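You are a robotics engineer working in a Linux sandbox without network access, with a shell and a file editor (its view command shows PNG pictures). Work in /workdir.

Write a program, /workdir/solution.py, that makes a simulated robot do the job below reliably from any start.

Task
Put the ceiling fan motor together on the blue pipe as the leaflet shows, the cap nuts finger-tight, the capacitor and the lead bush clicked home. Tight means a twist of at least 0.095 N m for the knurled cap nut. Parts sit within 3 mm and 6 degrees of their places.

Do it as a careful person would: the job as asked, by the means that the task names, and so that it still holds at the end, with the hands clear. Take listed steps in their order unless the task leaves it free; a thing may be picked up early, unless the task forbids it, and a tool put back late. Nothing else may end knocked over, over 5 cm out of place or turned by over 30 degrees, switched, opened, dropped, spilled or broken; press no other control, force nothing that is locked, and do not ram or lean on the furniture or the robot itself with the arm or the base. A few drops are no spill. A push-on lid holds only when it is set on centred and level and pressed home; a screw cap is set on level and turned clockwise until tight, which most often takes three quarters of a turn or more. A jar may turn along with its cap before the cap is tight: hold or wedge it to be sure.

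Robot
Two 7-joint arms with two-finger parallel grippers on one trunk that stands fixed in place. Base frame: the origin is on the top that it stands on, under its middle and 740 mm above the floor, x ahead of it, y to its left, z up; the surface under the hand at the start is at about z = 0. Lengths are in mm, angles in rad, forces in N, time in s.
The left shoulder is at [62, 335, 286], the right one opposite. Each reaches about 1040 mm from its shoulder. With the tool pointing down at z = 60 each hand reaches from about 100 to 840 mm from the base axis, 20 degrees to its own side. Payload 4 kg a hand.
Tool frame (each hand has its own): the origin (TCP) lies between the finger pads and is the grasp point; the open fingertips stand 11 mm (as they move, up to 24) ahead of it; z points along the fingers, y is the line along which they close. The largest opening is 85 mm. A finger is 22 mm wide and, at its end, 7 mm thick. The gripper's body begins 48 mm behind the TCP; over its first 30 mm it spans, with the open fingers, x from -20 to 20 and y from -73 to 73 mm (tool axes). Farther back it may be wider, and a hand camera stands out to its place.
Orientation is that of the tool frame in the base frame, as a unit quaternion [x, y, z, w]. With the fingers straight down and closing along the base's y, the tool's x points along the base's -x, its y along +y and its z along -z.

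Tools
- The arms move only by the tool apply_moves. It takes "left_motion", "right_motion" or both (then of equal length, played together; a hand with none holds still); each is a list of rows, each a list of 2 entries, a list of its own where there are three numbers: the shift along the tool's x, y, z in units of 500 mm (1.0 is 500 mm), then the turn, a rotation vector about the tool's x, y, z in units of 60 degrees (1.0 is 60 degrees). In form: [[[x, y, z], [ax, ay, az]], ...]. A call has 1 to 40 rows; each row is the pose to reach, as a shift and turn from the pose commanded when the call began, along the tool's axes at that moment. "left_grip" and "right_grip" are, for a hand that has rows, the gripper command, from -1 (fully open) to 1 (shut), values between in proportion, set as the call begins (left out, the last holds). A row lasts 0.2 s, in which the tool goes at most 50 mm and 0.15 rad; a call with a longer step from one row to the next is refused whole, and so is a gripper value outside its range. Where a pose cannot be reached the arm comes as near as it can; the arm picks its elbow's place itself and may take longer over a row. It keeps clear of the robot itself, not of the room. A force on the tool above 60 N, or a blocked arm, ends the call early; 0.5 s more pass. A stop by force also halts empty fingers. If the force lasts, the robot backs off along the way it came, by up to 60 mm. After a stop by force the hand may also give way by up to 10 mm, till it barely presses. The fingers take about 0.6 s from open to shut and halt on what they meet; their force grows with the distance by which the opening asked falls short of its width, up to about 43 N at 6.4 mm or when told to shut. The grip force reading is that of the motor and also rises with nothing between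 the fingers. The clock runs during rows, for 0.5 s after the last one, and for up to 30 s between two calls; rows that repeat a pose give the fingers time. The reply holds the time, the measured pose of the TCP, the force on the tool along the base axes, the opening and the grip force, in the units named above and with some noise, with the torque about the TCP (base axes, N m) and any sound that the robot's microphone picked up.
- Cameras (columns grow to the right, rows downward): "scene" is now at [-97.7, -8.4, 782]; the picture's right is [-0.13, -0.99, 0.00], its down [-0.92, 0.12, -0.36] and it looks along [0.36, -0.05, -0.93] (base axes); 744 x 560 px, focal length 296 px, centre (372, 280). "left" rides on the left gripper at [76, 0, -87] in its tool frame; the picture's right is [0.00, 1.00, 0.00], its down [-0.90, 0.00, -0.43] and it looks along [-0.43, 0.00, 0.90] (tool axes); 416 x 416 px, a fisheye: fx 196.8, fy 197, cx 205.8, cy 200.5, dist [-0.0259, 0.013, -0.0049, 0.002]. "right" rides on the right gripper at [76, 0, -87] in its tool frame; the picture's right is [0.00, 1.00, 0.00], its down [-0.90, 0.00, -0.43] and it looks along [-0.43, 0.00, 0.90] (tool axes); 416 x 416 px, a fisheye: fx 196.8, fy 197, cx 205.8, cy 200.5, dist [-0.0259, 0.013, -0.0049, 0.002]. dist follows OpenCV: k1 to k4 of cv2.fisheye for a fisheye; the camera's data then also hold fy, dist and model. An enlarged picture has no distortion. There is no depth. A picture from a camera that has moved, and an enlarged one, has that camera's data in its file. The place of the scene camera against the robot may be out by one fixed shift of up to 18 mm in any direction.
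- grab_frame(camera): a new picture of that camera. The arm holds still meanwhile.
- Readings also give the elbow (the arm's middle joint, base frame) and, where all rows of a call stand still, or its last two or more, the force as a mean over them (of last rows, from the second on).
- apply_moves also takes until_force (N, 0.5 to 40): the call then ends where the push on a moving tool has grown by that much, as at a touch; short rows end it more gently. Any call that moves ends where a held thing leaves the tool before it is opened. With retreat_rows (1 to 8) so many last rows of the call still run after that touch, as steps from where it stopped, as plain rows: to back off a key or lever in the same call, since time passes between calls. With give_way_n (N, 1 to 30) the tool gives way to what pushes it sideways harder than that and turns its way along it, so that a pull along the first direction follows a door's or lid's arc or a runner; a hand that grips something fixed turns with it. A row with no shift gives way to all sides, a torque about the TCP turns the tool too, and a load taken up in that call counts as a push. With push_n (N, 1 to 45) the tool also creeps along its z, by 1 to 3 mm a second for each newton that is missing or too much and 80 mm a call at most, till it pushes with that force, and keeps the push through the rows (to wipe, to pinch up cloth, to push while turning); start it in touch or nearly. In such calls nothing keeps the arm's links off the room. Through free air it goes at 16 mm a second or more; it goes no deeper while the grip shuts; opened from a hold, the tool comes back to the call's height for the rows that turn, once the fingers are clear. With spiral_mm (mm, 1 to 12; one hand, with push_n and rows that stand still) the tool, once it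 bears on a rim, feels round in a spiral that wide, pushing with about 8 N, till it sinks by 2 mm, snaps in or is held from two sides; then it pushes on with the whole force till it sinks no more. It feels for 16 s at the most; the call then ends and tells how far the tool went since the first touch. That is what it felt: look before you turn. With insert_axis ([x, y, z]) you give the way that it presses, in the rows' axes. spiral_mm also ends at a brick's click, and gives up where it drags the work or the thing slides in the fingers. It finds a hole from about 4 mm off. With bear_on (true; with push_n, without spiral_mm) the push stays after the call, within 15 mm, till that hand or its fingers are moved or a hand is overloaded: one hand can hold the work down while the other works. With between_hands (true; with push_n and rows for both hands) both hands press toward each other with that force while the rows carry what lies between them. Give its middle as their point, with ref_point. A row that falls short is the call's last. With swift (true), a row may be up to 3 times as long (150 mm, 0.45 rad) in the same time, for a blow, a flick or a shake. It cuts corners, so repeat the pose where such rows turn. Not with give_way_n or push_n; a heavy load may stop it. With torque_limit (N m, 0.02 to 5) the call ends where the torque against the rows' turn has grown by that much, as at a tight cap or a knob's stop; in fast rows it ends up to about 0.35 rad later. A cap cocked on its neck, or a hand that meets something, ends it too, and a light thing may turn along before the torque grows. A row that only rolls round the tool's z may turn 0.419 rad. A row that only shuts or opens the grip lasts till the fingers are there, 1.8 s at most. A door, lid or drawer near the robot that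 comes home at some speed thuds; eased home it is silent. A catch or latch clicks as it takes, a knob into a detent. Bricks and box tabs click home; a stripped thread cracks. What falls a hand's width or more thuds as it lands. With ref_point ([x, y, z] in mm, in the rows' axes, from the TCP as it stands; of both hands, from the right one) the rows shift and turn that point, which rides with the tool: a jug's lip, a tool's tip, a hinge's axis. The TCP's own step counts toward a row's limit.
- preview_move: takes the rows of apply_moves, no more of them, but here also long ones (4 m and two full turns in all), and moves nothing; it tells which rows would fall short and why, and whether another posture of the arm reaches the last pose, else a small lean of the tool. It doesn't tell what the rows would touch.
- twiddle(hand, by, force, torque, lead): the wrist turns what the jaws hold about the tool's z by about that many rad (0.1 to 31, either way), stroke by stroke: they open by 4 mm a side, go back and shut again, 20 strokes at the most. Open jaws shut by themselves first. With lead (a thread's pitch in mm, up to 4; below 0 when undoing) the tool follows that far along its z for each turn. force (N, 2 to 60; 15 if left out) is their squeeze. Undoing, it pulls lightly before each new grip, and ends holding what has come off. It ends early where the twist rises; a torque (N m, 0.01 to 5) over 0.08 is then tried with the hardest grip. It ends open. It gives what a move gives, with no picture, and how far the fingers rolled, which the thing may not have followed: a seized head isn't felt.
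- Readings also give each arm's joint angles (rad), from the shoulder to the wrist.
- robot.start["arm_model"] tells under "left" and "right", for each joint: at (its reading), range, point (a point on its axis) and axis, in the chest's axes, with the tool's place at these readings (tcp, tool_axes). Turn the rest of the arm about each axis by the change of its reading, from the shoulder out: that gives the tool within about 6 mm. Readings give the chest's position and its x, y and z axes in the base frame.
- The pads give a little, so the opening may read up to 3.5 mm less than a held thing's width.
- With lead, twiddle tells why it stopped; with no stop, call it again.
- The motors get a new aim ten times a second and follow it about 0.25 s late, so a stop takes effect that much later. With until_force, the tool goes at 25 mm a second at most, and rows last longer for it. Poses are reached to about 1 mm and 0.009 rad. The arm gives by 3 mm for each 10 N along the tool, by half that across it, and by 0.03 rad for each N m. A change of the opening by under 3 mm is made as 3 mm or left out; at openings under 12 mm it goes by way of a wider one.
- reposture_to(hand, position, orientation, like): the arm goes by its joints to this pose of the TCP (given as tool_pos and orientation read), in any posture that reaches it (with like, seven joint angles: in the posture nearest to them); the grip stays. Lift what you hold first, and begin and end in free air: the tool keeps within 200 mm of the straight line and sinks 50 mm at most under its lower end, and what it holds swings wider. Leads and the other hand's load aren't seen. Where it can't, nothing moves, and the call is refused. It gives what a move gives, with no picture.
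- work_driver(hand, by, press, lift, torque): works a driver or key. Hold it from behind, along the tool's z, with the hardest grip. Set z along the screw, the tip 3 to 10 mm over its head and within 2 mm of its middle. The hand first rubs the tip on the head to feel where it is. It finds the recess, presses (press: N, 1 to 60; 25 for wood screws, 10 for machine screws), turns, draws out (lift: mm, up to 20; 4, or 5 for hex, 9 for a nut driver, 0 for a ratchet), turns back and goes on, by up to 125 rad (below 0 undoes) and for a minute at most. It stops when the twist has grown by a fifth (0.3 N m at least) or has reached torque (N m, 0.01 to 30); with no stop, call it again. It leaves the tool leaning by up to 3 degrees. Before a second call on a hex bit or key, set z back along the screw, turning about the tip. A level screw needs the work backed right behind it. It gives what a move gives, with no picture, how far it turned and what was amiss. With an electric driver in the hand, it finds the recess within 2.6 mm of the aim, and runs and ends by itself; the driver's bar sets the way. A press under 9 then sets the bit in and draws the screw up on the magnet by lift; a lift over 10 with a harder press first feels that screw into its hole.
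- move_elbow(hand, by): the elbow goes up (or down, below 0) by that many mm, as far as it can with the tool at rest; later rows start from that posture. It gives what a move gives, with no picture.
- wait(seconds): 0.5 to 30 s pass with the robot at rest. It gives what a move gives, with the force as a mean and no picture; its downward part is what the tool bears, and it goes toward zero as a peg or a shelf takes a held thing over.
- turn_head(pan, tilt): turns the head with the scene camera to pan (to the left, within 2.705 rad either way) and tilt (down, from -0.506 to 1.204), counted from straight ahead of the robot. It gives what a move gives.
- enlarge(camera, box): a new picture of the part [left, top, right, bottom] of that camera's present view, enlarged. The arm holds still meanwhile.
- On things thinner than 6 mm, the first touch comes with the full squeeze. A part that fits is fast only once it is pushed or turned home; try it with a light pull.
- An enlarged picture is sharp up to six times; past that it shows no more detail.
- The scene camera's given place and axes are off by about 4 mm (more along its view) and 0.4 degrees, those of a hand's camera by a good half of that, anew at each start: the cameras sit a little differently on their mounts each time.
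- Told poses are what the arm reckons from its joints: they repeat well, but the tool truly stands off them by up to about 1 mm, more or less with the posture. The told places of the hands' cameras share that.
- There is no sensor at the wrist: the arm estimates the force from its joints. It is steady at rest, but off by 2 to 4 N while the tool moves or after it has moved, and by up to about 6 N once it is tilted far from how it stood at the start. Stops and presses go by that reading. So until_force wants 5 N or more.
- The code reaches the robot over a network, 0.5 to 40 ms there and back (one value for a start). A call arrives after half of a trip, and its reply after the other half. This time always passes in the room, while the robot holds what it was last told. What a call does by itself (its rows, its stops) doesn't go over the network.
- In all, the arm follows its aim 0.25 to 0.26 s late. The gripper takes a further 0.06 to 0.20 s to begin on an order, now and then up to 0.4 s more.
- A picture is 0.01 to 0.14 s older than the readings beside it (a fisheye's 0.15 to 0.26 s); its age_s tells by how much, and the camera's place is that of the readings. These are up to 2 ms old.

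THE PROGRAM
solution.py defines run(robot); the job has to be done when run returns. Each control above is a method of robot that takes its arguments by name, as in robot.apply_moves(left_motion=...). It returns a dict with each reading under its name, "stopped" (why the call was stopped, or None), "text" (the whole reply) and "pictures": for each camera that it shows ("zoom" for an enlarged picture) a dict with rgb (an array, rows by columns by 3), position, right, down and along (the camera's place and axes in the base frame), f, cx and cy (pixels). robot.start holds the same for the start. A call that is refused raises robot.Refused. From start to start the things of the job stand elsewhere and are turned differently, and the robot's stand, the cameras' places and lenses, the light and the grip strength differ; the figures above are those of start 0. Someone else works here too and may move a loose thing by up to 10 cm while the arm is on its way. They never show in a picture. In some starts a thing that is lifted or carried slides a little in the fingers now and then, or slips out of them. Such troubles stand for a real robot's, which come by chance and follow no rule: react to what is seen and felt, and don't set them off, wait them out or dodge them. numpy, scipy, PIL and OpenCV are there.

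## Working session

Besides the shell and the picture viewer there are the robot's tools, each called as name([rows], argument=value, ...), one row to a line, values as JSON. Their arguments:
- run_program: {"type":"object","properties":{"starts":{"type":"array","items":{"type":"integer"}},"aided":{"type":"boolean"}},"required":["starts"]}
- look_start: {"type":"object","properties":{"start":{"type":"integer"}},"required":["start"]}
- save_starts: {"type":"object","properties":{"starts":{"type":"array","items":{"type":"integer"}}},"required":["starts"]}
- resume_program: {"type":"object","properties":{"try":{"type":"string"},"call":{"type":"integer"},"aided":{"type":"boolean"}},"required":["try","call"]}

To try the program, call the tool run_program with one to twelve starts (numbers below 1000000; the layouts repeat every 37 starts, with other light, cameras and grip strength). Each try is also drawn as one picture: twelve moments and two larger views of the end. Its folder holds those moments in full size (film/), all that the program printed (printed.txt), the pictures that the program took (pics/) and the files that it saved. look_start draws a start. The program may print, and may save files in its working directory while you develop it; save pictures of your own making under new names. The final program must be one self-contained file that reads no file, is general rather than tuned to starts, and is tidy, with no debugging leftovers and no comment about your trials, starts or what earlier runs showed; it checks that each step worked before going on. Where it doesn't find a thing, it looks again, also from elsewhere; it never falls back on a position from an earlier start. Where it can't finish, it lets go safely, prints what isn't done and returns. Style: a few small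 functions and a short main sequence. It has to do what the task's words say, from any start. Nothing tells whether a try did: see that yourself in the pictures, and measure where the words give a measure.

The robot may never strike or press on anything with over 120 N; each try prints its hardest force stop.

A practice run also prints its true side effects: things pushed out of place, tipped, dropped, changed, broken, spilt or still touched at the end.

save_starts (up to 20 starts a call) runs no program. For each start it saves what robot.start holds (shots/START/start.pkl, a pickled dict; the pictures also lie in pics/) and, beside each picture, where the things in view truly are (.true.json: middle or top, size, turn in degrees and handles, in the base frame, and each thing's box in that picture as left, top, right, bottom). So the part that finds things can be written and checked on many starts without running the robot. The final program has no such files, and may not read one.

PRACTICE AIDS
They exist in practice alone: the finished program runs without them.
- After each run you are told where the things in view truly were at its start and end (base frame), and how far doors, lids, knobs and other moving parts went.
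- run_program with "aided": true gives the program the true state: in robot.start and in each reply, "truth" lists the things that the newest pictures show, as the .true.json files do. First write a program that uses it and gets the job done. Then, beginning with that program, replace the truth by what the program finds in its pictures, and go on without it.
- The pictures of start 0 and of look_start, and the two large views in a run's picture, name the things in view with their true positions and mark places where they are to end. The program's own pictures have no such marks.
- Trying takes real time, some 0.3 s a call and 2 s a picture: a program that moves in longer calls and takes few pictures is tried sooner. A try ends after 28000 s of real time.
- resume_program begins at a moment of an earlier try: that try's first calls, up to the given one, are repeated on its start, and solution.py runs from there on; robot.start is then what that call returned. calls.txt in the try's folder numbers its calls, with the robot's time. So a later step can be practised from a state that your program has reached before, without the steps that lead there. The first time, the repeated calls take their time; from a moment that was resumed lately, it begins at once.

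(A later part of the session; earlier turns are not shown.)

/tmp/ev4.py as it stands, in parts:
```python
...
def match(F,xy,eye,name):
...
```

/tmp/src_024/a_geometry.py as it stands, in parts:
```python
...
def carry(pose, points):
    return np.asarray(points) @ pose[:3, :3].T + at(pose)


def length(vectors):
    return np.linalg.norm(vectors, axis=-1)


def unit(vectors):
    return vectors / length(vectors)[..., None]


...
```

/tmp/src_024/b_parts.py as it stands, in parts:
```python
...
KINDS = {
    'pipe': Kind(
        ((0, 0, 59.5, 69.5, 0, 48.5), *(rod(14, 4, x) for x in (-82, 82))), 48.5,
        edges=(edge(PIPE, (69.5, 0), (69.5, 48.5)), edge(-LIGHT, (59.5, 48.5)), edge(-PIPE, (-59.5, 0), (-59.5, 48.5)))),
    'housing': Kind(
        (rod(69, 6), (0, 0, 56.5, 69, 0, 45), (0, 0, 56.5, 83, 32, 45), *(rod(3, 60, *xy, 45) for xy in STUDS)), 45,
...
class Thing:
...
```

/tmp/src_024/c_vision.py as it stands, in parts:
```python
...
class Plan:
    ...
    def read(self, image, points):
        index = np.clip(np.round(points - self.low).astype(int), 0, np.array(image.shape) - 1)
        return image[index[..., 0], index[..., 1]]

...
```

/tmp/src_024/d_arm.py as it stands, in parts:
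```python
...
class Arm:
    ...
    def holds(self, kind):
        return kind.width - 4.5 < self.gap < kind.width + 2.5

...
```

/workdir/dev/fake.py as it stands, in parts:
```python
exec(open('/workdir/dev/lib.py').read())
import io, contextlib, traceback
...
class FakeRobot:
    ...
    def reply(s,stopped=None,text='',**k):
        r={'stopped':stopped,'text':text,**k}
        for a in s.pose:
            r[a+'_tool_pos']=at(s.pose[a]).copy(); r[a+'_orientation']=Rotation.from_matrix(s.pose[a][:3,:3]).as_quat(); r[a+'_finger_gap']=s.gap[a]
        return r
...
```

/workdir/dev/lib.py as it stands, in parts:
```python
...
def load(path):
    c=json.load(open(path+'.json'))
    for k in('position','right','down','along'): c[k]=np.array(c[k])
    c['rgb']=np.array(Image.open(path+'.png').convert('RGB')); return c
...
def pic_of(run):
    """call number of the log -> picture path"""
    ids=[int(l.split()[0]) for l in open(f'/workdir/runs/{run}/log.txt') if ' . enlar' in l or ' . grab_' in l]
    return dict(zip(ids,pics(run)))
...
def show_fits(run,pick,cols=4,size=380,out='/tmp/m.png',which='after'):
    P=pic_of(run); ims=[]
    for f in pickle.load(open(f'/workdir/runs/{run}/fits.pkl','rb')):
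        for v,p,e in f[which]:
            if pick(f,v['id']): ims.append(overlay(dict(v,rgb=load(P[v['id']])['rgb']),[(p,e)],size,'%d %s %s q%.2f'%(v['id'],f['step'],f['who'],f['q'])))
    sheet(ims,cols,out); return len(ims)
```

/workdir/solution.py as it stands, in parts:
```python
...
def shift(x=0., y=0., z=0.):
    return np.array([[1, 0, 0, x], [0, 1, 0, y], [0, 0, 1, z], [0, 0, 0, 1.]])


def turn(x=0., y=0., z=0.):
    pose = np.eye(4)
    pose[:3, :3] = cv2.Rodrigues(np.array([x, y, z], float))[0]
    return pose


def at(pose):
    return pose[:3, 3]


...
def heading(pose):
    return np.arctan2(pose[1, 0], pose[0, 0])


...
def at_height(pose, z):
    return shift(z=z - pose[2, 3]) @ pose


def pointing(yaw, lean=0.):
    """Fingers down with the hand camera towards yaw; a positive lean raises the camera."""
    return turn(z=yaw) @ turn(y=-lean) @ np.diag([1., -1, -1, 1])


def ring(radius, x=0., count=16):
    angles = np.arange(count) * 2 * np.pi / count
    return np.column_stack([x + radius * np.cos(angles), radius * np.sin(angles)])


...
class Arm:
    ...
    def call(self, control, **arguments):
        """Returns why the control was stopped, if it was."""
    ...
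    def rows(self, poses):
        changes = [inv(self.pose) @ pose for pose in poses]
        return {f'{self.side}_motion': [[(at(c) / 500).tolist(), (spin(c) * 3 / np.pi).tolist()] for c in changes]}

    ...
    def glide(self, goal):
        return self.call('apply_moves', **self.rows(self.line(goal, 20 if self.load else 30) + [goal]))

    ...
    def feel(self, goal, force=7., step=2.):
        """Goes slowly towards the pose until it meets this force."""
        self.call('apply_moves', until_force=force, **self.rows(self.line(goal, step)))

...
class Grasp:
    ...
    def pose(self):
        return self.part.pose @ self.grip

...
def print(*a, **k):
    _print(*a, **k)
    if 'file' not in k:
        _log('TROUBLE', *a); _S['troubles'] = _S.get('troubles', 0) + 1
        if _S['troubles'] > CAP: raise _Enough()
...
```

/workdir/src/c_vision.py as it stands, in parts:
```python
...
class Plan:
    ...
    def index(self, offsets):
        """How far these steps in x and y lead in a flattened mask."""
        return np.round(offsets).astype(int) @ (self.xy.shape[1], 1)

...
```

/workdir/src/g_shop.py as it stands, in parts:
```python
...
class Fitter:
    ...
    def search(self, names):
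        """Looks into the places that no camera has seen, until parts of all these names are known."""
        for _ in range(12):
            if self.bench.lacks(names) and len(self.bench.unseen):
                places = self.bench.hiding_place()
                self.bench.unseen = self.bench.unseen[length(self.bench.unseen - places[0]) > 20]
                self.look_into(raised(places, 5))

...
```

View /tmp/m3.png

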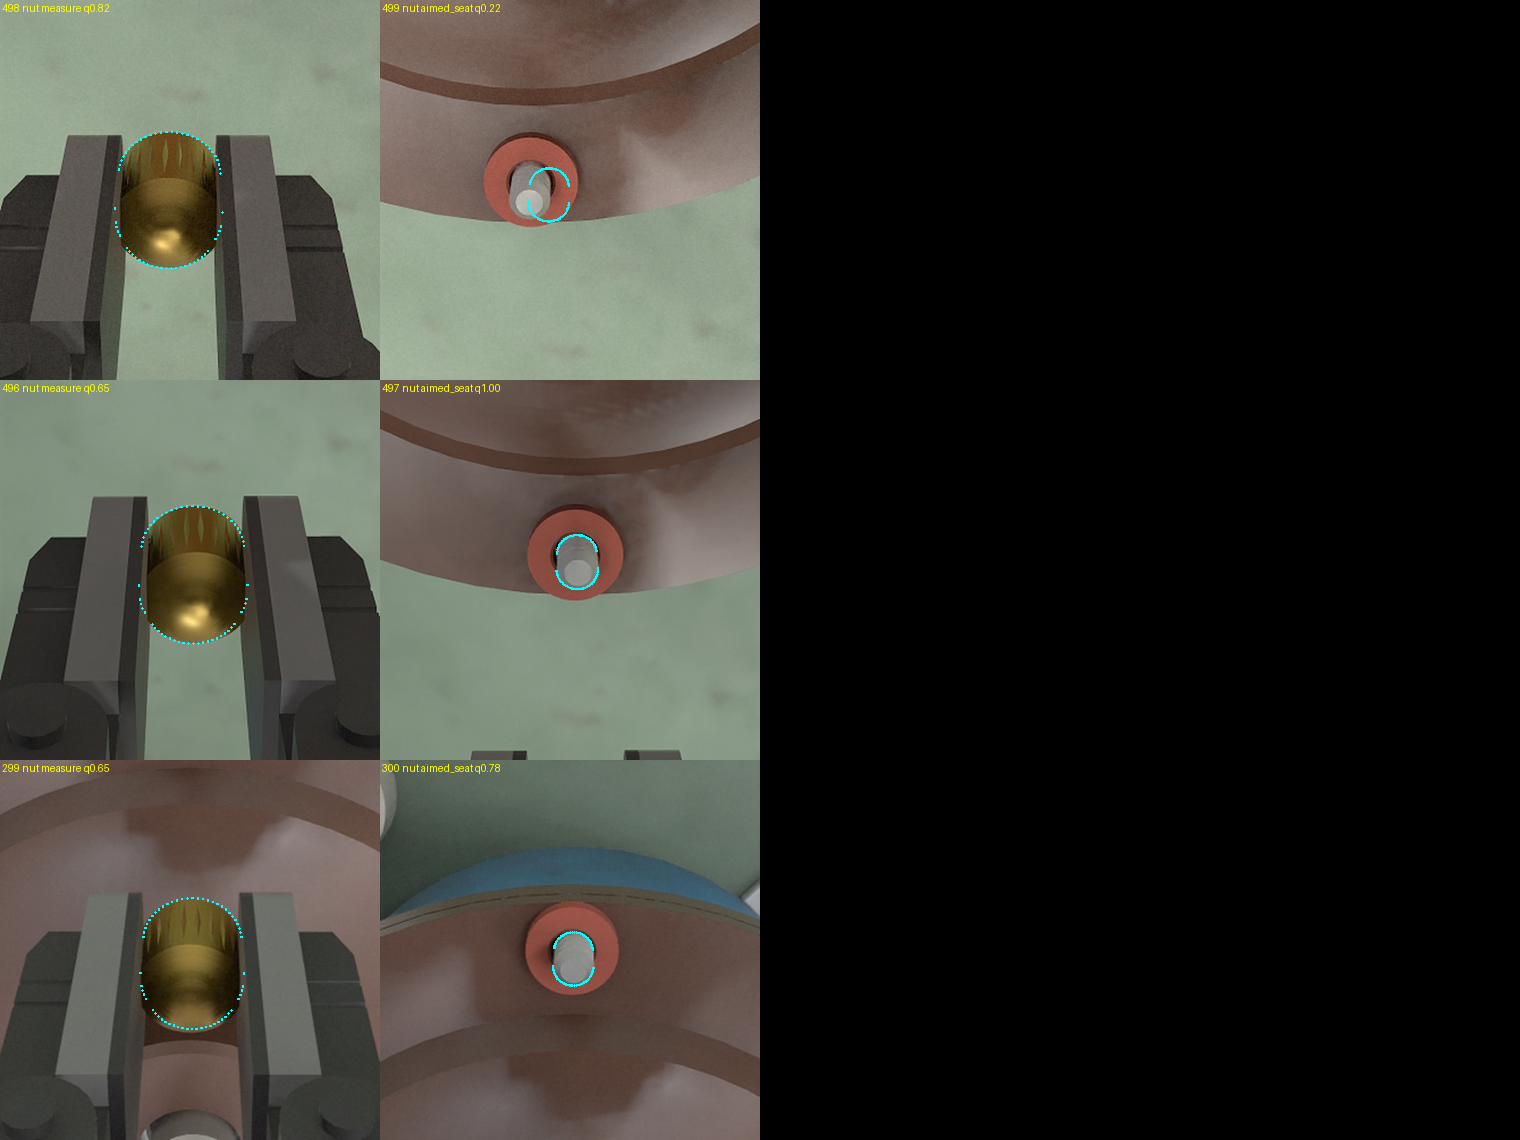

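```bash
cd /workdir && sed -n '296,306p' runs/024_start30/calls.txt | cut -c1-150; cat > dev/exp_nut2.py <<'E'

def run(robot):
    np.set_printoptions(precision=1, suppress=True, linewidth=200)
    arm = Arm(robot, 'right'); R = shift(*-at(arm.pose)) @ arm.pose
    R = pointing(heading(R)); print(arm.reply['right_joint angles'], at(arm.pose))
    seat = np.array([438.3, 43.6])
    def tool(xy, foot): return shift(*xy, foot + 27.4) @ R
    def say(w): print('  %-8s xy' % w, at(arm.pose)[:2] - seat, 'foot %.1f' % (arm.pose[2, 3] - 27.4), 'F', np.array(arm.reply['right_ft_force']), arm.gap, (arm.reply['stopped'] or '')[:150], flush=True)
    for off, how in [((0, 0), 't'), ((1.4, 0), 't'), ((2.4, 0), 't'), ((0, 2.4), 't'), ((2.4, 0), 's'), ((0, 2.4), 's'), ((0, 0), 's'), ((-3.2, 0), 's'), ((0, -3.2), 's'), ((-2, 2), 'p'), ((1.7, -1.7), 'p')]:
        print(off, how)
        xy = seat + R[:2, :2] @ off
        arm.glide(tool(xy, 103)); say('over')
        arm.feel(tool(xy, 93.5)); say('feel')
        if how == 's':
            arm.call('apply_moves', push_n=10, spiral_mm=4, **arm.rows([arm.pose])); say('spiral')
        if how == 'p':
            arm.call('apply_moves', push_n=10, **arm.rows([arm.pose @ shift(*p) for p in np.vstack([ring(1.5, count=6), ring(2.5, count=8), (0, 0)])])); say('circle')
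        start = arm.pose
        arm.call('apply_moves', push_n=7, **arm.rows([arm.pose @ turn(z=a) for a in np.arange(1, 5) * .35])); say('turned')
        arm.feel(shift(z=7) @ arm.pose, 8, 1); say('pulled')
        arm.call('apply_moves', **arm.rows([arm.pose @ turn(z=-a) for a in np.arange(1, 7) * .35])); say('back')
        arm.feel(at_height(arm.pose, 103 + 27.4), 10, 1); say('up')
        if arm.pose[2, 3] - 27.4 < 101: break
E
cat src/[a-f]*.py dev/exp_nut2.py > solution.py
```

```text
296 486.5 s apply_moves
297 488.6 s reposture_to
298 490.1 s apply_moves
299 490.1 s enlarge
300 490.2 s enlarge
301 491.3 s apply_moves
302 492.4 s apply_moves
303 493.9 s apply_moves
304 513.8 s twiddle
305 515.5 s apply_moves
306 517.0 s wait
```

resume_program(try="024_start30", call=301)

```text
start 30: the program ran to its end; ended at 700 s after 75 calls; force stops 0; side effects: fm nut0 is still touched; picture: runs/025_start30/film.png
truly, at the start (base frame, mm): black-sealed bearing middle [510.0, -78.0, 5.0], turned -5.0 degrees; rewound fan stator middle [177.0, -99.0, 59.0], turned 91.0 degrees; brass spacer middle [297.0, -236.0, 5.0], turned 98.0 degrees; blue-sealed bearing middle [249.0, 12.0, 6.0], turned -66.0 degrees; brown top cover middle [447.0, 295.0, 12.0], turned -87.0 degrees; capacitor clip middle [497.0, 82.0, 8.0], turned -163.0 degrees; knurled cap nut middle [224.0, 64.0, 8.0], turned -6.0 degrees; knurled cap nut middle [244.0, 341.0, 8.0], turned 78.0 degrees; knurled cap nut middle [260.0, 190.0, 8.0], turned 13.0 degrees; knurled cap nut middle [280.0, 81.0, 8.0], turned 125.0 degrees; white running capacitor middle [450.0, -196.0, 14.0], turned 29.0 degrees; black lead bush middle [270.0, -68.0, 7.0], turned -86.0 degrees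; studded rotor housing middle [385.0, 95.0, 68.0], turned -90.0 degrees; washer rest middle [309.0, 287.0, 8.0], turned -89.0 degrees; stator rest middle [425.0, -105.0, 13.0], turned -90.0 degrees; motor leaflet middle [679.0, 95.0, 133.0], turned -90.0 degrees
truly, at the end (base frame, mm): black-sealed bearing middle [385.0, 96.0, 49.0], turned -5.0 degrees; rewound fan stator middle [384.0, 96.0, 104.0], turned -179.0 degrees; brass spacer middle [384.0, 96.0, 86.0], turned 131.0 degrees; blue-sealed bearing middle [384.0, 96.0, 96.0], turned -65.0 degrees; brown top cover middle [384.0, 96.0, 95.0], turned -90.0 degrees; red fibre washer middle [438.0, 148.0, 89.0], turned -130.0 degrees; red fibre washer middle [331.0, 43.0, 89.0], turned -121.0 degrees; red fibre washer middle [437.0, 42.0, 89.0], turned -51.0 degrees; capacitor clip middle [497.0, 82.0, 8.0], turned -163.0 degrees; knurled cap nut middle [442.0, 44.0, 119.0], turned -27.0 degrees; knurled cap nut middle [244.0, 341.0, 8.0], turned 78.0 degrees; knurled cap nut middle [260.0, 190.0, 8.0], turned 13.0 degrees; knurled cap nut middle [280.0, 81.0, 8.0], turned 125.0 degrees; white running capacitor middle [450.0, -196.0, 14.0], turned 29.0 degrees; black lead bush middle [270.0, -68.0, 7.0], turned -86.0 degrees; studded rotor housing middle [385.0, 95.0, 68.0], turned -90.0 degrees
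 12.5 
  pulled   xy [1.8 1.4] foot 88.9 F [-1.8  1.8 -0.5] 12.5 stopped in row 7 (right hand): the force on the tool changed by as much as was asked; the commanded pose now lies on the row's line, as far along as t
  back     xy [-1.  0.] foot 89.2 F [-5.6  0.1  1.6] 12.5 
  up       xy [1.1 0.7] foot 103.1 F [-2.9 -1.2 -0.9] 12.5 
(-3.2, 0) s
  over     xy [-2.5  2.1] foot 102.5 F [-2.5 -2.1  0.6] 12.5 
  feel     xy [-2.1  2.4] foot 93.2 F [-3.  -1.7  1.7] 12.5 
  spiral   xy [-3.4 -0.2] foot 86.9 F [1.8 0.5 7. ] 12.5 
  turned   xy [-0.4 -1.1] foot 87.4 F [3.6 1.  6.5] 12.5 
  pulled   xy [-2.6 -2.5] foot 87.3 F [-0.7  2.2  1.5] 12.5 stopped in row 8 (right hand): the force on the tool changed by as much as was asked; the commanded pose now lies on the row's line, as far along as t
  back     xy [-4.2 -3.3] foot 87.6 F [-5.  -2.1 -0.7] 12.5 
  up       xy [-2.7 -2.4] foot 103.1 F [ 0.  -0.9  1.5] 12.5 
(0, -3.2) s
  over     xy [1.9 1.9] foot 102.5 F [-0.6 -1.9  0.1] 12.5 
  feel     xy [2.1 2.5] foot 94.5 F [ 0.3 -1.6  4.2] 12.5 
  spiral   xy [ 2.3 -3.8] foot 89.0 F [-1.9  0.6  3.2] 12.5 stopped in row 1 (right hand): it sank and bears again, or is held from two sides; the commanded pose is now the measured one
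  turned   xy [ 0.9 -3.2] foot 88.9 F [-3.8 -0.5  4.5] 12.5 
  pulled   xy [ 2.7 -3.3] foot 94.0 F [-1.4  0.2 -0.8] 12.5 
  back     xy [ 2.5 -3.8] foot 93.9 F [-1.  -0.2  1.5] 12.5 
  up       xy [ 1.8 -4. ] foot 102.8 F [-1.4 -0.7  1.8] 12.5 
(-2, 2) p
  over     xy [-2.4  0. ] foot 102.7 F [-0.8 -0.3  2.4] 12.5 
  feel     xy [-2.9  0.6] foot 93.3 F [-1.8 -0.4  2.8] 12.5 
  circle   xy [-2.8 -0.8] foot 87.2 F [-2.5 -2.4  8. ] 12.5 
  turned   xy [-0.6 -0.8] foot 87.3 F [-1.6 -2.7  6.4] 12.5 
  pulled   xy [-1.3 -1.1] foot 87.2 F [ 0.8 -1.1  0.5] 12.5 stopped in row 8 (right hand): the force on the tool changed by as much as was asked; the commanded pose now lies on the row's line, as far along as t
  back     xy [-3.6 -1.8] foot 87.5 F [-3.7 -5.7  1.5] 12.5 
  up       xy [-2.8 -0.2] foot 102.8 F [-0.9 -0.4 -1.1] 12.5 
(1.7, -1.7) p
  over     xy [2.4 0.4] foot 103.9 F [-0.4 -1.3  2.7] 12.5 
  feel     xy [2.6 0.6] foot 94.2 F [-1.  -0.7  4. ] 12.5 
  circle   xy [1.7 0.7] foot 88.8 F [-5.4 -4.3  9.1] 12.5 
  turned   xy [3.7 0.7] foot 89.1 F [-1.4 -0.8  8.1] 12.5 
  pulled   xy [2.3 0.2] foot 93.5 F [-2.3 -1.2 -1.7] 12.5 
  back     xy [2.8 0.3] foot 93.1 F [-0.6 -0.9  2.5] 12.5 
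  up       xy [2.3 0.7] foot 103.4 F [ 0.5  0.3 -3.2] 12.5
```

```bash
cd /workdir; cut -c1-130 runs/025_start30/printed.txt | head -70
```

```text
[0.819, 0.66, 0.038, 1.429, 0.021, 1.054, -1.581] [439.8  41.4 153.7]
(0, 0) t
  over     xy [-0.1  0. ] foot 102.4 F [-0.4  0.5  0.8] 13.7 
  feel     xy [-0.6 -1.1] foot 96.0 F [-0.4 -0.1  3.4] 12.9 stopped in row 5 (right hand): the force on the tool changed by as muc
  turned   xy [ 0.7 -0.8] foot 95.7 F [-3.5 -4.5  7.9] 12.9 
  pulled   xy [ 0.7 -0.8] foot 95.7 F [-1.7 -2.9  1. ] 12.9 stopped in row 7 (right hand): the force on the tool changed by as muc
  back     xy [-0.6 -1. ] foot 96.7 F [-4.9 -5.5  2.7] 12.5 
  up       xy [0.  0.7] foot 102.3 F [-2.6  0.1  0.2] 12.5 
(1.4, 0) t
  over     xy [ 1.4 -1.3] foot 103.5 F [-1.8 -1.   1.8] 12.5 
  feel     xy [ 0.6 -1.1] foot 96.2 F [-0.4 -1.1  2.8] 12.5 stopped in row 5 (right hand): the force on the tool changed by as muc
  turned   xy [ 0.7 -1.1] foot 95.9 F [-1.3  0.7  4.2] 12.5 
  pulled   xy [ 0.4 -1.4] foot 95.9 F [-0.6  0.4 -0.3] 12.5 stopped in row 8 (right hand): the force on the tool changed by as muc
  back     xy [ 0.7 -1.3] foot 96.3 F [-2.9 -1.7  3.6] 12.5 
  up       xy [ 0.8 -1.6] foot 102.7 F [-1.4 -0.1  0.5] 12.5 
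(2.4, 0) t
  over     xy [ 1.5 -1.4] foot 103.3 F [-0.1 -0.8  0.5] 12.5 
  feel     xy [ 1.5 -1.5] foot 96.1 F [ 0.8 -1.3  3.5] 12.5 stopped in row 5 (right hand): the force on the tool changed by as muc
  turned   xy [ 0.9 -1.4] foot 95.8 F [-3.2 -1.9  6.9] 12.5 
  pulled   xy [ 1.  -1.4] foot 95.8 F [-1.9 -1.5  2. ] 12.5 stopped in row 7 (right hand): the force on the tool changed by as muc
  back     xy [ 2.  -1.4] foot 96.1 F [-1.1  0.   1.9] 12.5 
  up       xy [ 2.1 -2.1] foot 102.4 F [ 0.  -0.2  0.5] 12.5 
(0, 2.4) t
  over     xy [-2.2 -0.9] foot 103.3 F [-0.9  0.9  0.8] 12.5 
  feel     xy [-1.6 -1.5] foot 97.8 F [-0.6 -0.6  2.7] 12.5 stopped in row 5 (right hand): the force on the tool changed by as muc
  turned   xy [-1.8 -0.4] foot 97.7 F [-1.5  0.9  5.9] 12.5 
  pulled   xy [-2.1 -1.7] foot 101.8 F [-0.4  0.7 -0.2] 12.5 
  back     xy [-1.6 -1.6] foot 101.6 F [-0.6 -2.9  0.6] 12.5 
  up       xy [-1.4 -1.9] foot 102.7 F [ 0.  -1.4  0.2] 12.5 
(2.4, 0) s
  over     xy [ 0.9 -1.3] foot 103.2 F [-1.4  0.1  1.2] 12.5 
  feel     xy [ 1.6 -1.6] foot 96.3 F [-1.7 -0.5  2.7] 12.5 stopped in row 5 (right hand): the force on the tool changed by as muc
  spiral   xy [-2.2 -3.2] foot 94.7 F [-0.7 -0.9  2.4] 12.5 stopped in row 1 (right hand): it sank and bears again, or is held fro
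  turned   xy [-1.7 -3.1] foot 94.3 F [-2.8 -1.9  5.1] 12.5 
  pulled   xy [-2.2 -4. ] foot 94.1 F [-2.5 -3.6  0.5] 12.5 stopped in row 7 (right hand): the force on the tool changed by as muc
  back     xy [-2.4 -3.8] foot 94.5 F [-4.4 -3.9  1.6] 12.5 
  up       xy [-1.9 -3.1] foot 102.9 F [-2.2 -1.3 -0.5] 12.5 
(0, 2.4) s
  over     xy [-2.1 -1.6] foot 102.7 F [ 0.1 -1.   1.1] 12.5 
  feel     xy [-1.7 -1.5] foot 96.2 F [ 0.2 -0.9  4.9] 12.5 
  spiral   xy [ 0.1 -0.5] foot 93.1 F [-1. -2.  2.] 12.5 stopped in row 1 (right hand): it sank and bears again, or is held from t
  turned   xy [ 0.8 -0.5] foot 92.9 F [-2.4 -1.2  7.1] 12.5 
  pulled   xy [ 0.  -1.2] foot 93.0 F [-2.4 -0.3  1.2] 12.5 stopped in row 8 (right hand): the force on the tool changed by as muc
  back     xy [-0.6 -1.2] foot 93.5 F [-4.  -4.7  0.6] 12.5 
  up       xy [ 0.4 -0.2] foot 103.0 F [-3.4 -0.5 -1.2] 12.5 
(0, 0) s
  over     xy [ 0.5 -0.1] foot 103.2 F [ 0.1 -1.1  0.7] 12.5 
  feel     xy [-0.2 -0.4] foot 93.2 F [ 0.7 -0.1  2. ] 12.5 stopped in row 5 (right hand): the force on the tool changed by as muc
  spiral   xy [-0.2  2. ] foot 89.0 F [-5.9 -2.4  9.9] 12.5 
  turned   xy [2.4 2. ] foot 88.8 F [-0.4  2.3  4.6] 12.5 
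  pulled   xy [1.8 1.4] foot 88.9 F [-1.8  1.8 -0.5] 12.5 stopped in row 7 (right hand): the force on the tool changed by as much 
  back     xy [-1.  0.] foot 89.2 F [-5.6  0.1  1.6] 12.5 
  up       xy [1.1 0.7] foot 103.1 F [-2.9 -1.2 -0.9] 12.5 
(-3.2, 0) s
  over     xy [-2.5  2.1] foot 102.5 F [-2.5 -2.1  0.6] 12.5 
  feel     xy [-2.1  2.4] foot 93.2 F [-3.  -1.7  1.7] 12.5 
  spiral   xy [-3.4 -0.2] foot 86.9 F [1.8 0.5 7. ] 12.5 
  turned   xy [-0.4 -1.1] foot 87.4 F [3.6 1.  6.5] 12.5 
  pulled   xy [-2.6 -2.5] foot 87.3 F [-0.7  2.2  1.5] 12.5 stopped in row 8 (right hand): the force on the tool changed by as muc
  back     xy [-4.2 -3.3] foot 87.6 F [-5.  -2.1 -0.7] 12.5 
  up       xy [-2.7 -2.4] foot 103.1 F [ 0.  -0.9  1.5] 12.5 
(0, -3.2) s
  over     xy [1.9 1.9] foot 102.5 F [-0.6 -1.9  0.1] 12.5 
  feel     xy [2.1 2.5] foot 94.5 F [ 0.3 -1.6  4.2] 12.5 
  spiral   xy [ 2.3 -3.8] foot 89.0 F [-1.9  0.6  3.2] 12.5 stopped in row 1 (right hand): it sank and bears again, or is held fro
  turned   xy [ 0.9 -3.2] foot 88.9 F [-3.8 -0.5  4.5] 12.5 
  pulled   xy [ 2.7 -3.3] foot 94.0 F [-1.4  0.2 -0.8] 12.5 
  back     xy [ 2.5 -3.8] foot 93.9 F [-1.  -0.2  1.5] 12.5 
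  up       xy [ 1.8 -4. ] foot 102.8 F [-1.4 -0.7  1.8] 12.5 
(-2, 2) p
```

```bash
cd /workdir && cat > /tmp/holds.py <<'E'
import re,glob,sys,numpy as np
rows=[]
for run in sorted(glob.glob('/workdir/runs/0*_start*')):
    if run.split('/')[-1][:3] not in sys.argv[1:]: continue
    try: L=open(run+'/log.txt').read().split('\n')
    except: continue
    groups={}; step=None
    for l in L:
        m=re.search(r' handle (.*)',l)
        if m: step=m.group(1)
        m=re.match(r' *(\d+) +\d+ +fit measure q (\S+) x (.*?) \[(.*?) \| tilt (\S+) yaw (\S+)\] TRUTH (.*?) \[(.*?)\] foot (\S+) tilt (\S+)',l)
        if m: groups.setdefault((int(m.group(1)),step),[]).append(m.groups())
    for (n,step),g in groups.items():
        f=g[0]; p=np.array(f[3].split(),float); x=np.array(f[2].split(),float)
        if step.split()[-1][-4:] not in f[6] and not (step=='spacer' and 'spacer' in f[6]): continue
        t=np.array(f[7].split(','),float); dz=float(f[8])-p[2]; yaw=np.radians(float(f[5]))
        d=t[:2]-p[:2]; dx=d@[np.cos(yaw),np.sin(yaw)]
        if step in('clip','stator','cover','housing'): dx=0
        if abs(dz)>1.6 or abs(dx)>1.8 or abs(float(f[9])-float(f[4]))>3:
            b=max(g,key=lambda r:float(r[1]))
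            print(run.split('/')[-1],n,step,'true dz %.1f dx %.1f tilt %s'%(dz,dx,f[9]),'| first',f[1],f[2][:17],'| best',g.index(b),b[1],b[2],'dz %.1f'%(float(b[3].split()[2])-p[2]))
        rows.append(step)
print(len(rows))
E
python3 /tmp/holds.py 020 022 023 024 021 019 018 | cut -c1-200
```

```text
018_start0 107 stator true dz -8.6 dx 0.0 tilt 7 | first 0.46 0.89 0.17 0.17 0. | best 1 0.82 -4.87 0.51 1.84 -0.004 -0.113 0.000 dz -1.1
018_start1 162 stator true dz -2.0 dx 0.0 tilt 1 | first 0.87 -0.23 -0.20 0.08  | best 0 0.87 -0.23 -0.20 0.08 -0.004 -0.018 0.000 dz 0.0
018_start12 197 stator true dz -2.4 dx 0.0 tilt 2 | first 0.88 -0.26 -0.35 -0.19 | best 0 0.88 -0.26 -0.35 -0.19 -0.002 0.040 0.000 dz 0.0
018_start4 96 stator true dz -1.8 dx 0.0 tilt 0 | first 0.88 0.71 -0.14 0.21 0 | best 0 0.88 0.71 -0.14 0.21 0.001 -0.011 0.000 dz 0.0
019_start0 219 stator true dz -1.7 dx 0.0 tilt 1 | first 0.86 0.71 0.21 0.20 -0 | best 1 0.88 0.13 0.23 0.94 -0.009 -0.019 0.000 dz -0.8
019_start0 248 spacer true dz 1.2 dx 0.5 tilt 6 | first 0.51 -0.44 0.07 -0.09  | best 1 0.53 0.33 0.10 -1.36 0.000 -0.017 -0.000 dz 1.5
019_start2 380 washer true dz 3.1 dx 1.8 tilt 1 | first 0.23 -2.05 -0.16 -0.30 | best 1 0.77 -0.01 -0.68 -3.00 0.001 -0.061 -0.000 dz 2.7
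019_start2 385 washer true dz 0.1 dx 0.2 tilt 4 | first 0.65 -0.20 -0.16 -0.05 | best 0 0.65 -0.20 -0.16 -0.05 0.000 -0.003 -0.000 dz 0.0
019_start8 425 washer true dz 1.3 dx 0.3 tilt 5 | first 0.64 0.21 0.17 0.03 -0 | best 0 0.64 0.21 0.17 0.03 -0.000 0.000 0.000 dz 0.0
019_start9 207 stator true dz -2.8 dx 0.0 tilt 2 | first 0.87 -0.48 -0.22 -0.12 | best 0 0.87 -0.48 -0.22 -0.12 -0.002 0.037 0.000 dz 0.0
020_start1 108 stator true dz -1.8 dx 0.0 tilt 1 | first 0.89 0.67 -0.03 0.15 0 | best 0 0.89 0.67 -0.03 0.15 0.003 0.003 0.000 dz 0.0
020_start3 177 cover true dz -6.7 dx 0.0 tilt 0 | first 0.15 -0.10 0.08 -0.11  | best 1 0.24 2.80 -0.04 2.58 0.001 -0.080 -0.043 dz -2.6
020_start3 187 cover true dz -7.2 dx 0.0 tilt 0 | first 0.08 -0.18 -0.00 -0.02 | best 1 0.60 0.42 0.42 7.03 -0.006 -0.002 -0.125 dz -7.1
020_start3 285 washer true dz 6.4 dx -0.1 tilt 0 | first 0.06 -0.22 -0.03 -0.03 | best 1 0.84 -0.94 -0.36 -5.96 0.000 -0.090 -0.000 dz 6.0
020_start3 290 washer true dz -0.6 dx 0.8 tilt 5 | first 0.76 0.41 0.13 0.05 -0 | best 0 0.76 0.41 0.13 0.05 -0.000 0.001 -0.000 dz 0.0
020_start5 337 blue bearing true dz -0.4 dx -0.2 tilt 180 | first 0.99 -0.64 -0.52 -0.07 | best 0 0.99 -0.64 -0.52 -0.07 -0.001 0.001 0.000 dz 0.0
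020_start5 437 washer true dz -2.0 dx 0.7 tilt 2 | first 0.53 -0.61 -0.54 -0.08 | best 1 0.86 -0.50 -0.71 0.20 0.001 -0.067 0.000 dz -0.2
020_start5 535 nut true dz -5.7 dx 0.3 tilt 1 | first 0.07 0.66 -0.04 0.07 0 | best 3 0.73 -0.84 0.16 -0.08 -0.001 -0.004 0.000 dz -5.8
020_start5 571 nut true dz 1.8 dx 1.8 tilt 0 | first 0.52 -1.65 -0.04 -0.20 | best 1 0.60 -1.49 -0.19 -0.79 0.000 0.000 0.000 dz 0.6
020_start5 576 nut true dz 5.9 dx 2.8 tilt 2 | first 0.42 -0.95 -0.01 -0.12 | best 4 0.55 -0.32 -0.05 -0.03 0.001 -0.002 0.000 dz -9.1
020_start5 628 nut true dz 0.7 dx -0.6 tilt 7 | first 0.33 -1.30 0.06 -0.17  | best 1 0.48 -2.15 -0.19 0.32 -0.000 -0.017 0.000 dz -0.5
020_start5 637 nut true dz 3.9 dx -2.8 tilt 0 | first 0.63 -0.76 -0.04 -0.12 | best 0 0.63 -0.76 -0.04 -0.12 0.000 -0.000 -0.000 dz 0.0
020_start5 642 nut true dz 4.4 dx -2.9 tilt 1 | first 0.58 -1.28 0.03 -0.19  | best 3 0.63 -1.28 0.11 -0.14 -0.001 -0.006 0.000 dz -6.1
020_start5 651 nut true dz 4.8 dx -1.7 tilt 1 | first 0.43 0.28 0.07 0.03 -0 | best 1 0.47 0.48 0.28 -0.10 -0.000 0.006 0.000 dz 0.1
020_start5 656 nut true dz 5.0 dx -1.9 tilt 0 | first 0.43 0.24 0.07 0.04 -0 | best 1 0.45 1.61 0.03 -1.48 -0.000 0.029 -0.000 dz 1.5
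020_start5 722 nut true dz -1.8 dx -0.5 tilt 90 | first 0.18 0.81 -0.03 0.11 0 | best 2 0.28 -0.61 0.03 -0.09 -0.000 -0.001 -0.000 dz -2.8
020_start5 727 nut true dz 1.2 dx -0.8 tilt 90 | first 0.28 0.18 -0.04 0.03 0 | best 0 0.28 0.18 -0.04 0.03 0.000 -0.000 0.000 dz 0.0
022_start15 151 housing true dz -10.6 dx 0.0 tilt 4 | first 0.36 0.58 -0.01 0.07 - | best 1 0.51 0.34 -0.07 1.80 -0.001 -0.050 0.000 dz -1.7
022_start15 216 black bearing true dz -1.0 dx -2.0 tilt 1 | first 1.00 0.11 -0.12 -0.00  | best 0 1.00 0.11 -0.12 -0.00 0.000 -0.003 -0.000 dz 0.0
022_start15 302 spacer true dz 0.0 dx -5.4 tilt 0 | first 0.20 0.23 -0.00 0.03 - | best 1 0.92 1.10 1.29 -1.00 -0.001 -0.011 0.000 dz 1.0
022_start15 307 spacer true dz -1.6 dx -6.5 tilt 3 | first 0.84 0.24 -0.10 0.04 - | best 0 0.84 0.24 -0.10 0.04 -0.001 0.005 0.000 dz 0.0
022_start15 317 spacer true dz -5.0 dx -6.2 tilt 31 | first 0.22 0.51 -0.00 0.08 - | best 3 0.34 0.28 0.01 0.02 0.000 -0.000 -0.000 dz -5.9
022_start15 322 spacer true dz 0.7 dx -5.8 tilt 32 | first 0.31 -0.12 -0.05 -0.01 | best 0 0.31 -0.12 -0.05 -0.01 0.000 -0.000 0.000 dz 0.0
022_start15 332 spacer true dz 4.7 dx -3.5 tilt 14 | first 0.17 -0.59 0.05 -0.08  | best 1 0.30 -2.77 0.46 -3.43 0.000 -0.033 -0.000 dz 3.3
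022_start15 337 spacer true dz 1.7 dx -1.4 tilt 15 | first 0.34 -0.45 0.17 -0.07  | best 1 0.44 0.79 0.37 -2.35 0.000 0.206 0.000 dz 2.5
022_start15 430 washer true dz 0.5 dx -5.2 tilt 0 | first 0.14 -0.22 0.03 -0.03  | best 1 0.56 1.50 1.22 -2.44 -0.002 -0.050 -0.000 dz 2.5
022_start15 435 washer true dz -2.7 dx -6.3 tilt 3 | first 0.74 -0.26 0.51 -0.04  | best 0 0.74 -0.26 0.51 -0.04 -0.001 -0.001 0.000 dz 0.0
022_start15 473 washer true dz 5.0 dx -3.5 tilt 1 | first 0.12 -0.25 -0.00 -0.04 | best 1 0.39 -0.40 1.60 -2.95 -0.002 -0.062 -0.000 dz 2.9
022_start15 478 washer true dz 1.5 dx -3.0 tilt 4 | first 0.54 0.01 0.25 -0.01 - | best 1 0.81 1.44 0.54 -1.68 -0.001 -0.033 -0.000 dz 1.8
022_start15 513 washer true dz 0.3 dx -4.6 tilt 2 | first 0.10 -0.40 0.00 -0.05  | best 1 0.47 0.15 1.49 -1.13 -0.002 -0.041 0.000 dz 1.0
022_start15 539 washer true dz 1.6 dx -5.0 tilt 2 | first 0.15 -0.29 0.03 -0.03  | best 1 0.72 0.20 1.23 -0.82 -0.001 -0.077 0.000 dz 0.8
022_start15 544 washer true dz 1.1 dx -4.0 tilt 3 | first 0.62 -0.63 0.21 -0.12  | best 0 0.62 -0.63 0.21 -0.12 -0.000 -0.006 -0.000 dz 0.0
022_start15 568 washer true dz 0.0 dx -3.0 tilt 0 | first 0.12 -0.18 0.05 -0.02  | best 1 0.55 1.32 1.13 -2.19 -0.001 -0.060 -0.000 dz 2.2
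022_start15 573 washer true dz -2.7 dx -5.5 tilt 4 | first 0.80 0.39 0.34 0.05 -0 | best 0 0.80 0.39 0.34 0.05 -0.001 -0.001 0.000 dz 0.0
022_start15 598 nut true dz -0.4 dx -2.1 tilt 1 | first 0.22 -0.20 -0.00 -0.03 | best 0 0.22 -0.20 -0.00 -0.03 0.000 -0.000 -0.000 dz 0.0
022_start19 109 stator true dz -10.8 dx 0.0 tilt 0 | first 0.07 0.82 0.01 0.14 0. | best 4 0.88 0.46 0.38 0.12 0.004 -0.005 0.000 dz -9.0
022_start19 206 washer true dz 2.4 dx 1.6 tilt 4 | first 0.17 -1.39 0.20 -0.17  | best 1 0.81 -0.27 0.74 -2.19 -0.001 -0.127 -0.000 dz 2.0
022_start19 230 washer true dz -0.1 dx -2.1 tilt 0 | first 0.62 -0.23 -0.05 -0.03 | best 0 0.62 -0.23 -0.05 -0.03 0.000 -0.005 -0.000 dz 0.0
022_start3 218 cover true dz -4.3 dx 0.0 tilt 0 | first 0.24 -0.95 0.07 0.09 - | best 1 0.47 -0.89 -0.34 3.24 0.003 0.001 0.006 dz -3.2
022_start39 190 black bearing true dz 0.5 dx 1.0 tilt 180 | first 1.00 -0.16 -0.33 -0.08 | best 0 1.00 -0.16 -0.33 -0.08 0.000 -0.002 -0.000 dz 0.0
022_start39 253 stator true dz -5.0 dx 0.0 tilt 1 | first 0.29 1.35 0.02 0.14 -0 | best 2 0.88 0.90 0.06 0.17 -0.002 0.004 0.000 dz -3.1
022_start41 104 stator true dz -2.0 dx 0.0 tilt 2 | first 0.78 0.13 -0.11 -0.23  | best 1 0.85 0.18 -0.15 -0.10 0.000 0.055 0.000 dz -0.1
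022_start45 223 stator true dz -4.1 dx 0.0 tilt 0 | first 0.75 2.39 0.10 0.45 0. | best 3 0.89 -1.48 0.14 -0.29 0.002 0.018 -0.000 dz -5.2
022_start45 307 cover true dz -5.4 dx 0.0 tilt 1 | first 0.06 -0.55 0.01 -0.02  | best 1 0.45 -0.32 0.13 3.33 -0.002 0.000 -0.074 dz -3.3
022_start45 462 nut true dz -0.1 dx 2.2 tilt 0 | first 0.67 0.36 0.13 0.06 -0 | best 0 0.67 0.36 0.13 0.06 -0.000 0.000 0.000 dz 0.0
022_start45 573 clip true dz -1.7 dx 0.0 tilt 0 | first 0.26 0.12 -0.03 -0.04  | best 0 0.26 0.12 -0.03 -0.04 -0.000 -0.006 -0.003 dz 0.0
023_start11 206 cover true dz -4.2 dx 0.0 tilt 0 | first 0.06 0.46 -0.01 0.11 0 | best 1 0.64 -0.19 0.17 3.16 -0.002 -0.007 0.084 dz -3.0
023_start11 335 washer true dz 0.1 dx 0.8 tilt 180 | first 0.38 0.04 -0.21 -0.01  | best 1 0.88 -0.31 -0.60 0.86 0.001 -0.093 -0.000 dz -0.8
023_start11 961 clip true dz -5.8 dx 0.0 tilt 8 | first 0.23 1.15 -0.20 0.13 - | best 1 0.62 1.23 -0.29 -2.58 -0.001 -0.138 0.086 dz 2.7
023_start18 238 washer true dz 2.2 dx 1.2 tilt 0 | first 0.85 -0.35 0.29 -0.10  | best 0 0.85 -0.35 0.29 -0.10 -0.001 -0.007 -0.000 dz 0.0
023_start18 383 washer true dz -0.2 dx 1.2 tilt 180 | first 0.81 -0.00 0.09 -0.04  | best 0 0.81 -0.00 0.09 -0.04 -0.000 -0.009 -0.000 dz 0.0
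023_start19 118 black bearing true dz -3.7 dx -0.1 tilt 14 | first 0.65 0.91 0.20 0.05 0. | best 0 0.65 0.91 0.20 0.05 0.000 -0.002 -0.000 dz 0.0
023_start19 250 cover true dz -9.1 dx 0.0 tilt 1 | first 0.09 -0.30 0.01 -0.01  | best 1 0.64 0.27 0.26 6.56 -0.007 0.004 -0.137 dz -6.5
024_start20 251 washer true dz 0.3 dx -0.3 tilt 4 | first 0.68 0.01 -0.29 0.00 0 | best 0 0.68 0.01 -0.29 0.00 0.001 -0.001 0.000 dz 0.0
024_start21 216 stator true dz -3.5 dx 0.0 tilt 3 | first 0.78 0.49 0.35 -0.10 0 | best 1 0.88 0.62 0.46 -0.07 -0.002 0.048 0.000 dz 0.0
024_start21 315 cover true dz -1.7 dx 0.0 tilt 0 | first 0.50 -0.35 0.04 -0.27  | best 1 0.51 -0.16 0.06 -0.59 -0.000 -0.019 -0.002 dz 0.4
024_start23 201 washer true dz 0.2 dx -1.1 tilt 4 | first 0.79 0.15 0.09 0.01 -0 | best 0 0.79 0.15 0.09 0.01 -0.000 -0.002 -0.000 dz 0.0
024_start23 277 washer true dz -0.5 dx 0.4 tilt 4 | first 0.53 0.16 -0.34 -0.01  | best 1 0.73 1.42 -0.49 -1.87 0.000 0.022 -0.000 dz 2.1
024_start27 721 clip true dz -2.9 dx 0.0 tilt 3 | first 0.44 0.10 0.24 0.06 0. | best 1 0.51 0.48 0.22 -0.40 0.000 0.053 -0.021 dz 0.4
024_start27 726 clip true dz -2.5 dx 0.0 tilt 3 | first 0.16 0.15 -0.11 0.04 - | best 2 0.21 -0.13 0.02 -0.06 0.000 -0.012 -0.002 dz -2.9
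024_start31 280 cover true dz -8.1 dx 0.0 tilt 1 | first 0.09 -0.19 -0.02 0.00  | best 4 0.16 0.58 0.03 -0.02 -0.000 -0.007 -0.000 dz -9.0
024_start31 285 cover true dz -7.2 dx 0.0 tilt 0 | first 0.10 -0.11 0.02 -0.01  | best 1 0.21 2.12 0.09 4.71 0.001 -0.078 -0.072 dz -4.6
024_start31 295 cover true dz -8.4 dx 0.0 tilt 0 | first 0.08 -0.10 -0.00 0.00  | best 4 0.17 0.58 -0.02 0.06 0.000 -0.003 -0.000 dz -9.0
024_start31 300 cover true dz -6.9 dx 0.0 tilt 0 | first 0.09 -0.21 -0.01 0.02  | best 1 0.55 0.20 -0.15 7.39 0.002 0.005 -0.129 dz -7.4
618
```

```bash
cd /workdir && cat /tmp/sub.py; cat > dev/holds.py <<'E'
# offline test of check_hold on recorded pictures
exec(open('/workdir/dev/lib.py').read())
import re
def cases(runs):
    for path in sorted(glob.glob('/workdir/runs/0*_start*')):
        run=path.split('/')[-1]
        if run[:3] not in runs or run=='022_start15' or not os.path.exists(path+'/fits.pkl'): continue
        try: F=pickle.load(open(path+'/fits.pkl','rb'))
        except Exception: continue
        P=pic_of(run); T={}
        for l in open(path+'/log.txt'):
            m=re.match(r' *(\d+) +\d+ +fit measure .*TRUTH (.*?) \[(.*?)\] foot (\S+) tilt (\S+) yaw (\S+)',l)
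            if m: T.setdefault(int(m.group(1)),m.groups()[1:])
        seen=set()
        for f in F:
            v,pose,edges=f['before'][0]
            if f['who']!='measure' or v['id'] in seen or v['id'] not in T or v['id'] not in P: continue
            seen.add(v['id']); t=T[v['id']]; name=f['step']
            if name.split()[-1][-4:] not in t[0]: continue
            y=v['right']; z=.9*v['along']-.43*v['down']; z=unit(z-y*(y@z)); tool=np.eye(4); tool[:3,:3]=np.column_stack([np.cross(y,z),y,z]); tool[:3,3]=v['position']-tool[:3,:3]@(76,0,-87)
            yield run,v['id'],name,dict(v,rgb=load(P[v['id']])['rgb']),tool,pose,np.array(t[1].split(','),float),float(t[2]),float(t[3]),float(t[4])
class A: pass
def test(fn,runs,only=None):
    res={}
    for run,n,name,view,tool,pose,mid,foot,tilt,yaw in cases(runs):
        if only and name not in only: continue
        a=A(); a.pose=tool; a.load=Thing(name,inv(tool)@pose); a.look=lambda p:view; a.camera=lambda p:view
        fn(a); new=tool@a.load.pose; k=KINDS[name]
        zerr=lambda p: carry(p,(19*(name=='clip'),0,k.height/2))-mid
        res[run,n]=(name,zerr(pose),zerr(new),at(new)-at(pose),np.degrees(heading(new))-yaw)
    return res
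def report(res):
    for name in sorted({r[0] for r in res.values()}):
        R=[r for r in res.values() if r[0]==name]; e=np.array([r[2] for r in R]); d=np.array([r[3] for r in R]); e0=np.array([r[1] for r in R]); off=np.median(e0[:,2])
        print('%-14s n %3d changed %3d | xy>1.8: %d (was %d)  z>2: %d (was %d)  rms xy %.2f (was %.2f)'%(name,len(R),(length(d)>.01).sum(),(length(e[:,:2])>1.8).sum(),(length(e0[:,:2])>1.8).sum(),(abs(e[:,2]-off)>2).sum(),(abs(e0[:,2]-off)>2).sum(),np.sqrt(np.mean(np.minimum(length(e[:,:2]),3)**2)),np.sqrt(np.mean(np.minimum(length(e0[:,:2]),3)**2))))
    print('cover yaw errors',np.round([(r[4]+45)%90-45 for r in res.values() if r[0]=='cover']))
E
cat > /tmp/h1.py <<'E'
exec(open('/workdir/dev/holds.py').read())
t=time.time(); r=test(check_hold,('020','022','023','024')); report(r); print(time.time()-t)
E
OMP_NUM_THREADS=1 python3 /tmp/h1.py
```

```text
def sub(p,*pairs):
    p='/workdir/src/'+p; s=open(p).read()
    for a,b in pairs:
        assert s.count(a)==1,(p,a,s.count(a)); s=s.replace(a,b)
    open(p,'w').write(s)
def cut(p,a,b):
    s=open('/workdir/src/'+p).read(); i=s.index(a); return s[i:s.index(b,i)]
black bearing  n  31 changed   7 | xy>1.8: 2 (was 2)  z>2: 0 (was 0)  rms xy 0.95 (was 0.94)
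blue bearing   n  29 changed   9 | xy>1.8: 1 (was 0)  z>2: 0 (was 0)  rms xy 0.86 (was 0.79)
bush           n  21 changed   4 | xy>1.8: 0 (was 1)  z>2: 0 (was 0)  rms xy 0.77 (was 0.85)
capacitor      n  23 changed   1 | xy>1.8: 0 (was 0)  z>2: 0 (was 0)  rms xy 1.03 (was 1.00)
clip           n  29 changed  18 | xy>1.8: 6 (was 11)  z>2: 1 (was 0)  rms xy 1.63 (was 1.83)
cover          n  33 changed  24 | xy>1.8: 0 (was 0)  z>2: 4 (was 10)  rms xy 0.77 (was 0.74)
housing        n   7 changed   1 | xy>1.8: 0 (was 0)  z>2: 0 (was 0)  rms xy 1.02 (was 1.00)
nut            n 111 changed  34 | xy>1.8: 19 (was 10)  z>2: 14 (was 9)  rms xy 1.36 (was 1.17)
spacer         n  28 changed   8 | xy>1.8: 0 (was 1)  z>2: 0 (was 0)  rms xy 0.99 (was 1.04)
stator         n  36 changed  30 | xy>1.8: 1 (was 1)  z>2: 1 (was 3)  rms xy 0.87 (was 0.90)
washer         n 125 changed  60 | xy>1.8: 6 (was 3)  z>2: 2 (was 3)  rms xy 1.03 (was 0.93)
cover yaw errors [-1. -1. -0.  0.  7. -0.  0. -0.  0. -0. -0. -0. -0.  0.  0.  0. -0. -0.  0.  0. -0. -0.  0. -1.  0.  0.  0. -0.  8.  7.  8.  0. -0.]
41.459916830062866
```

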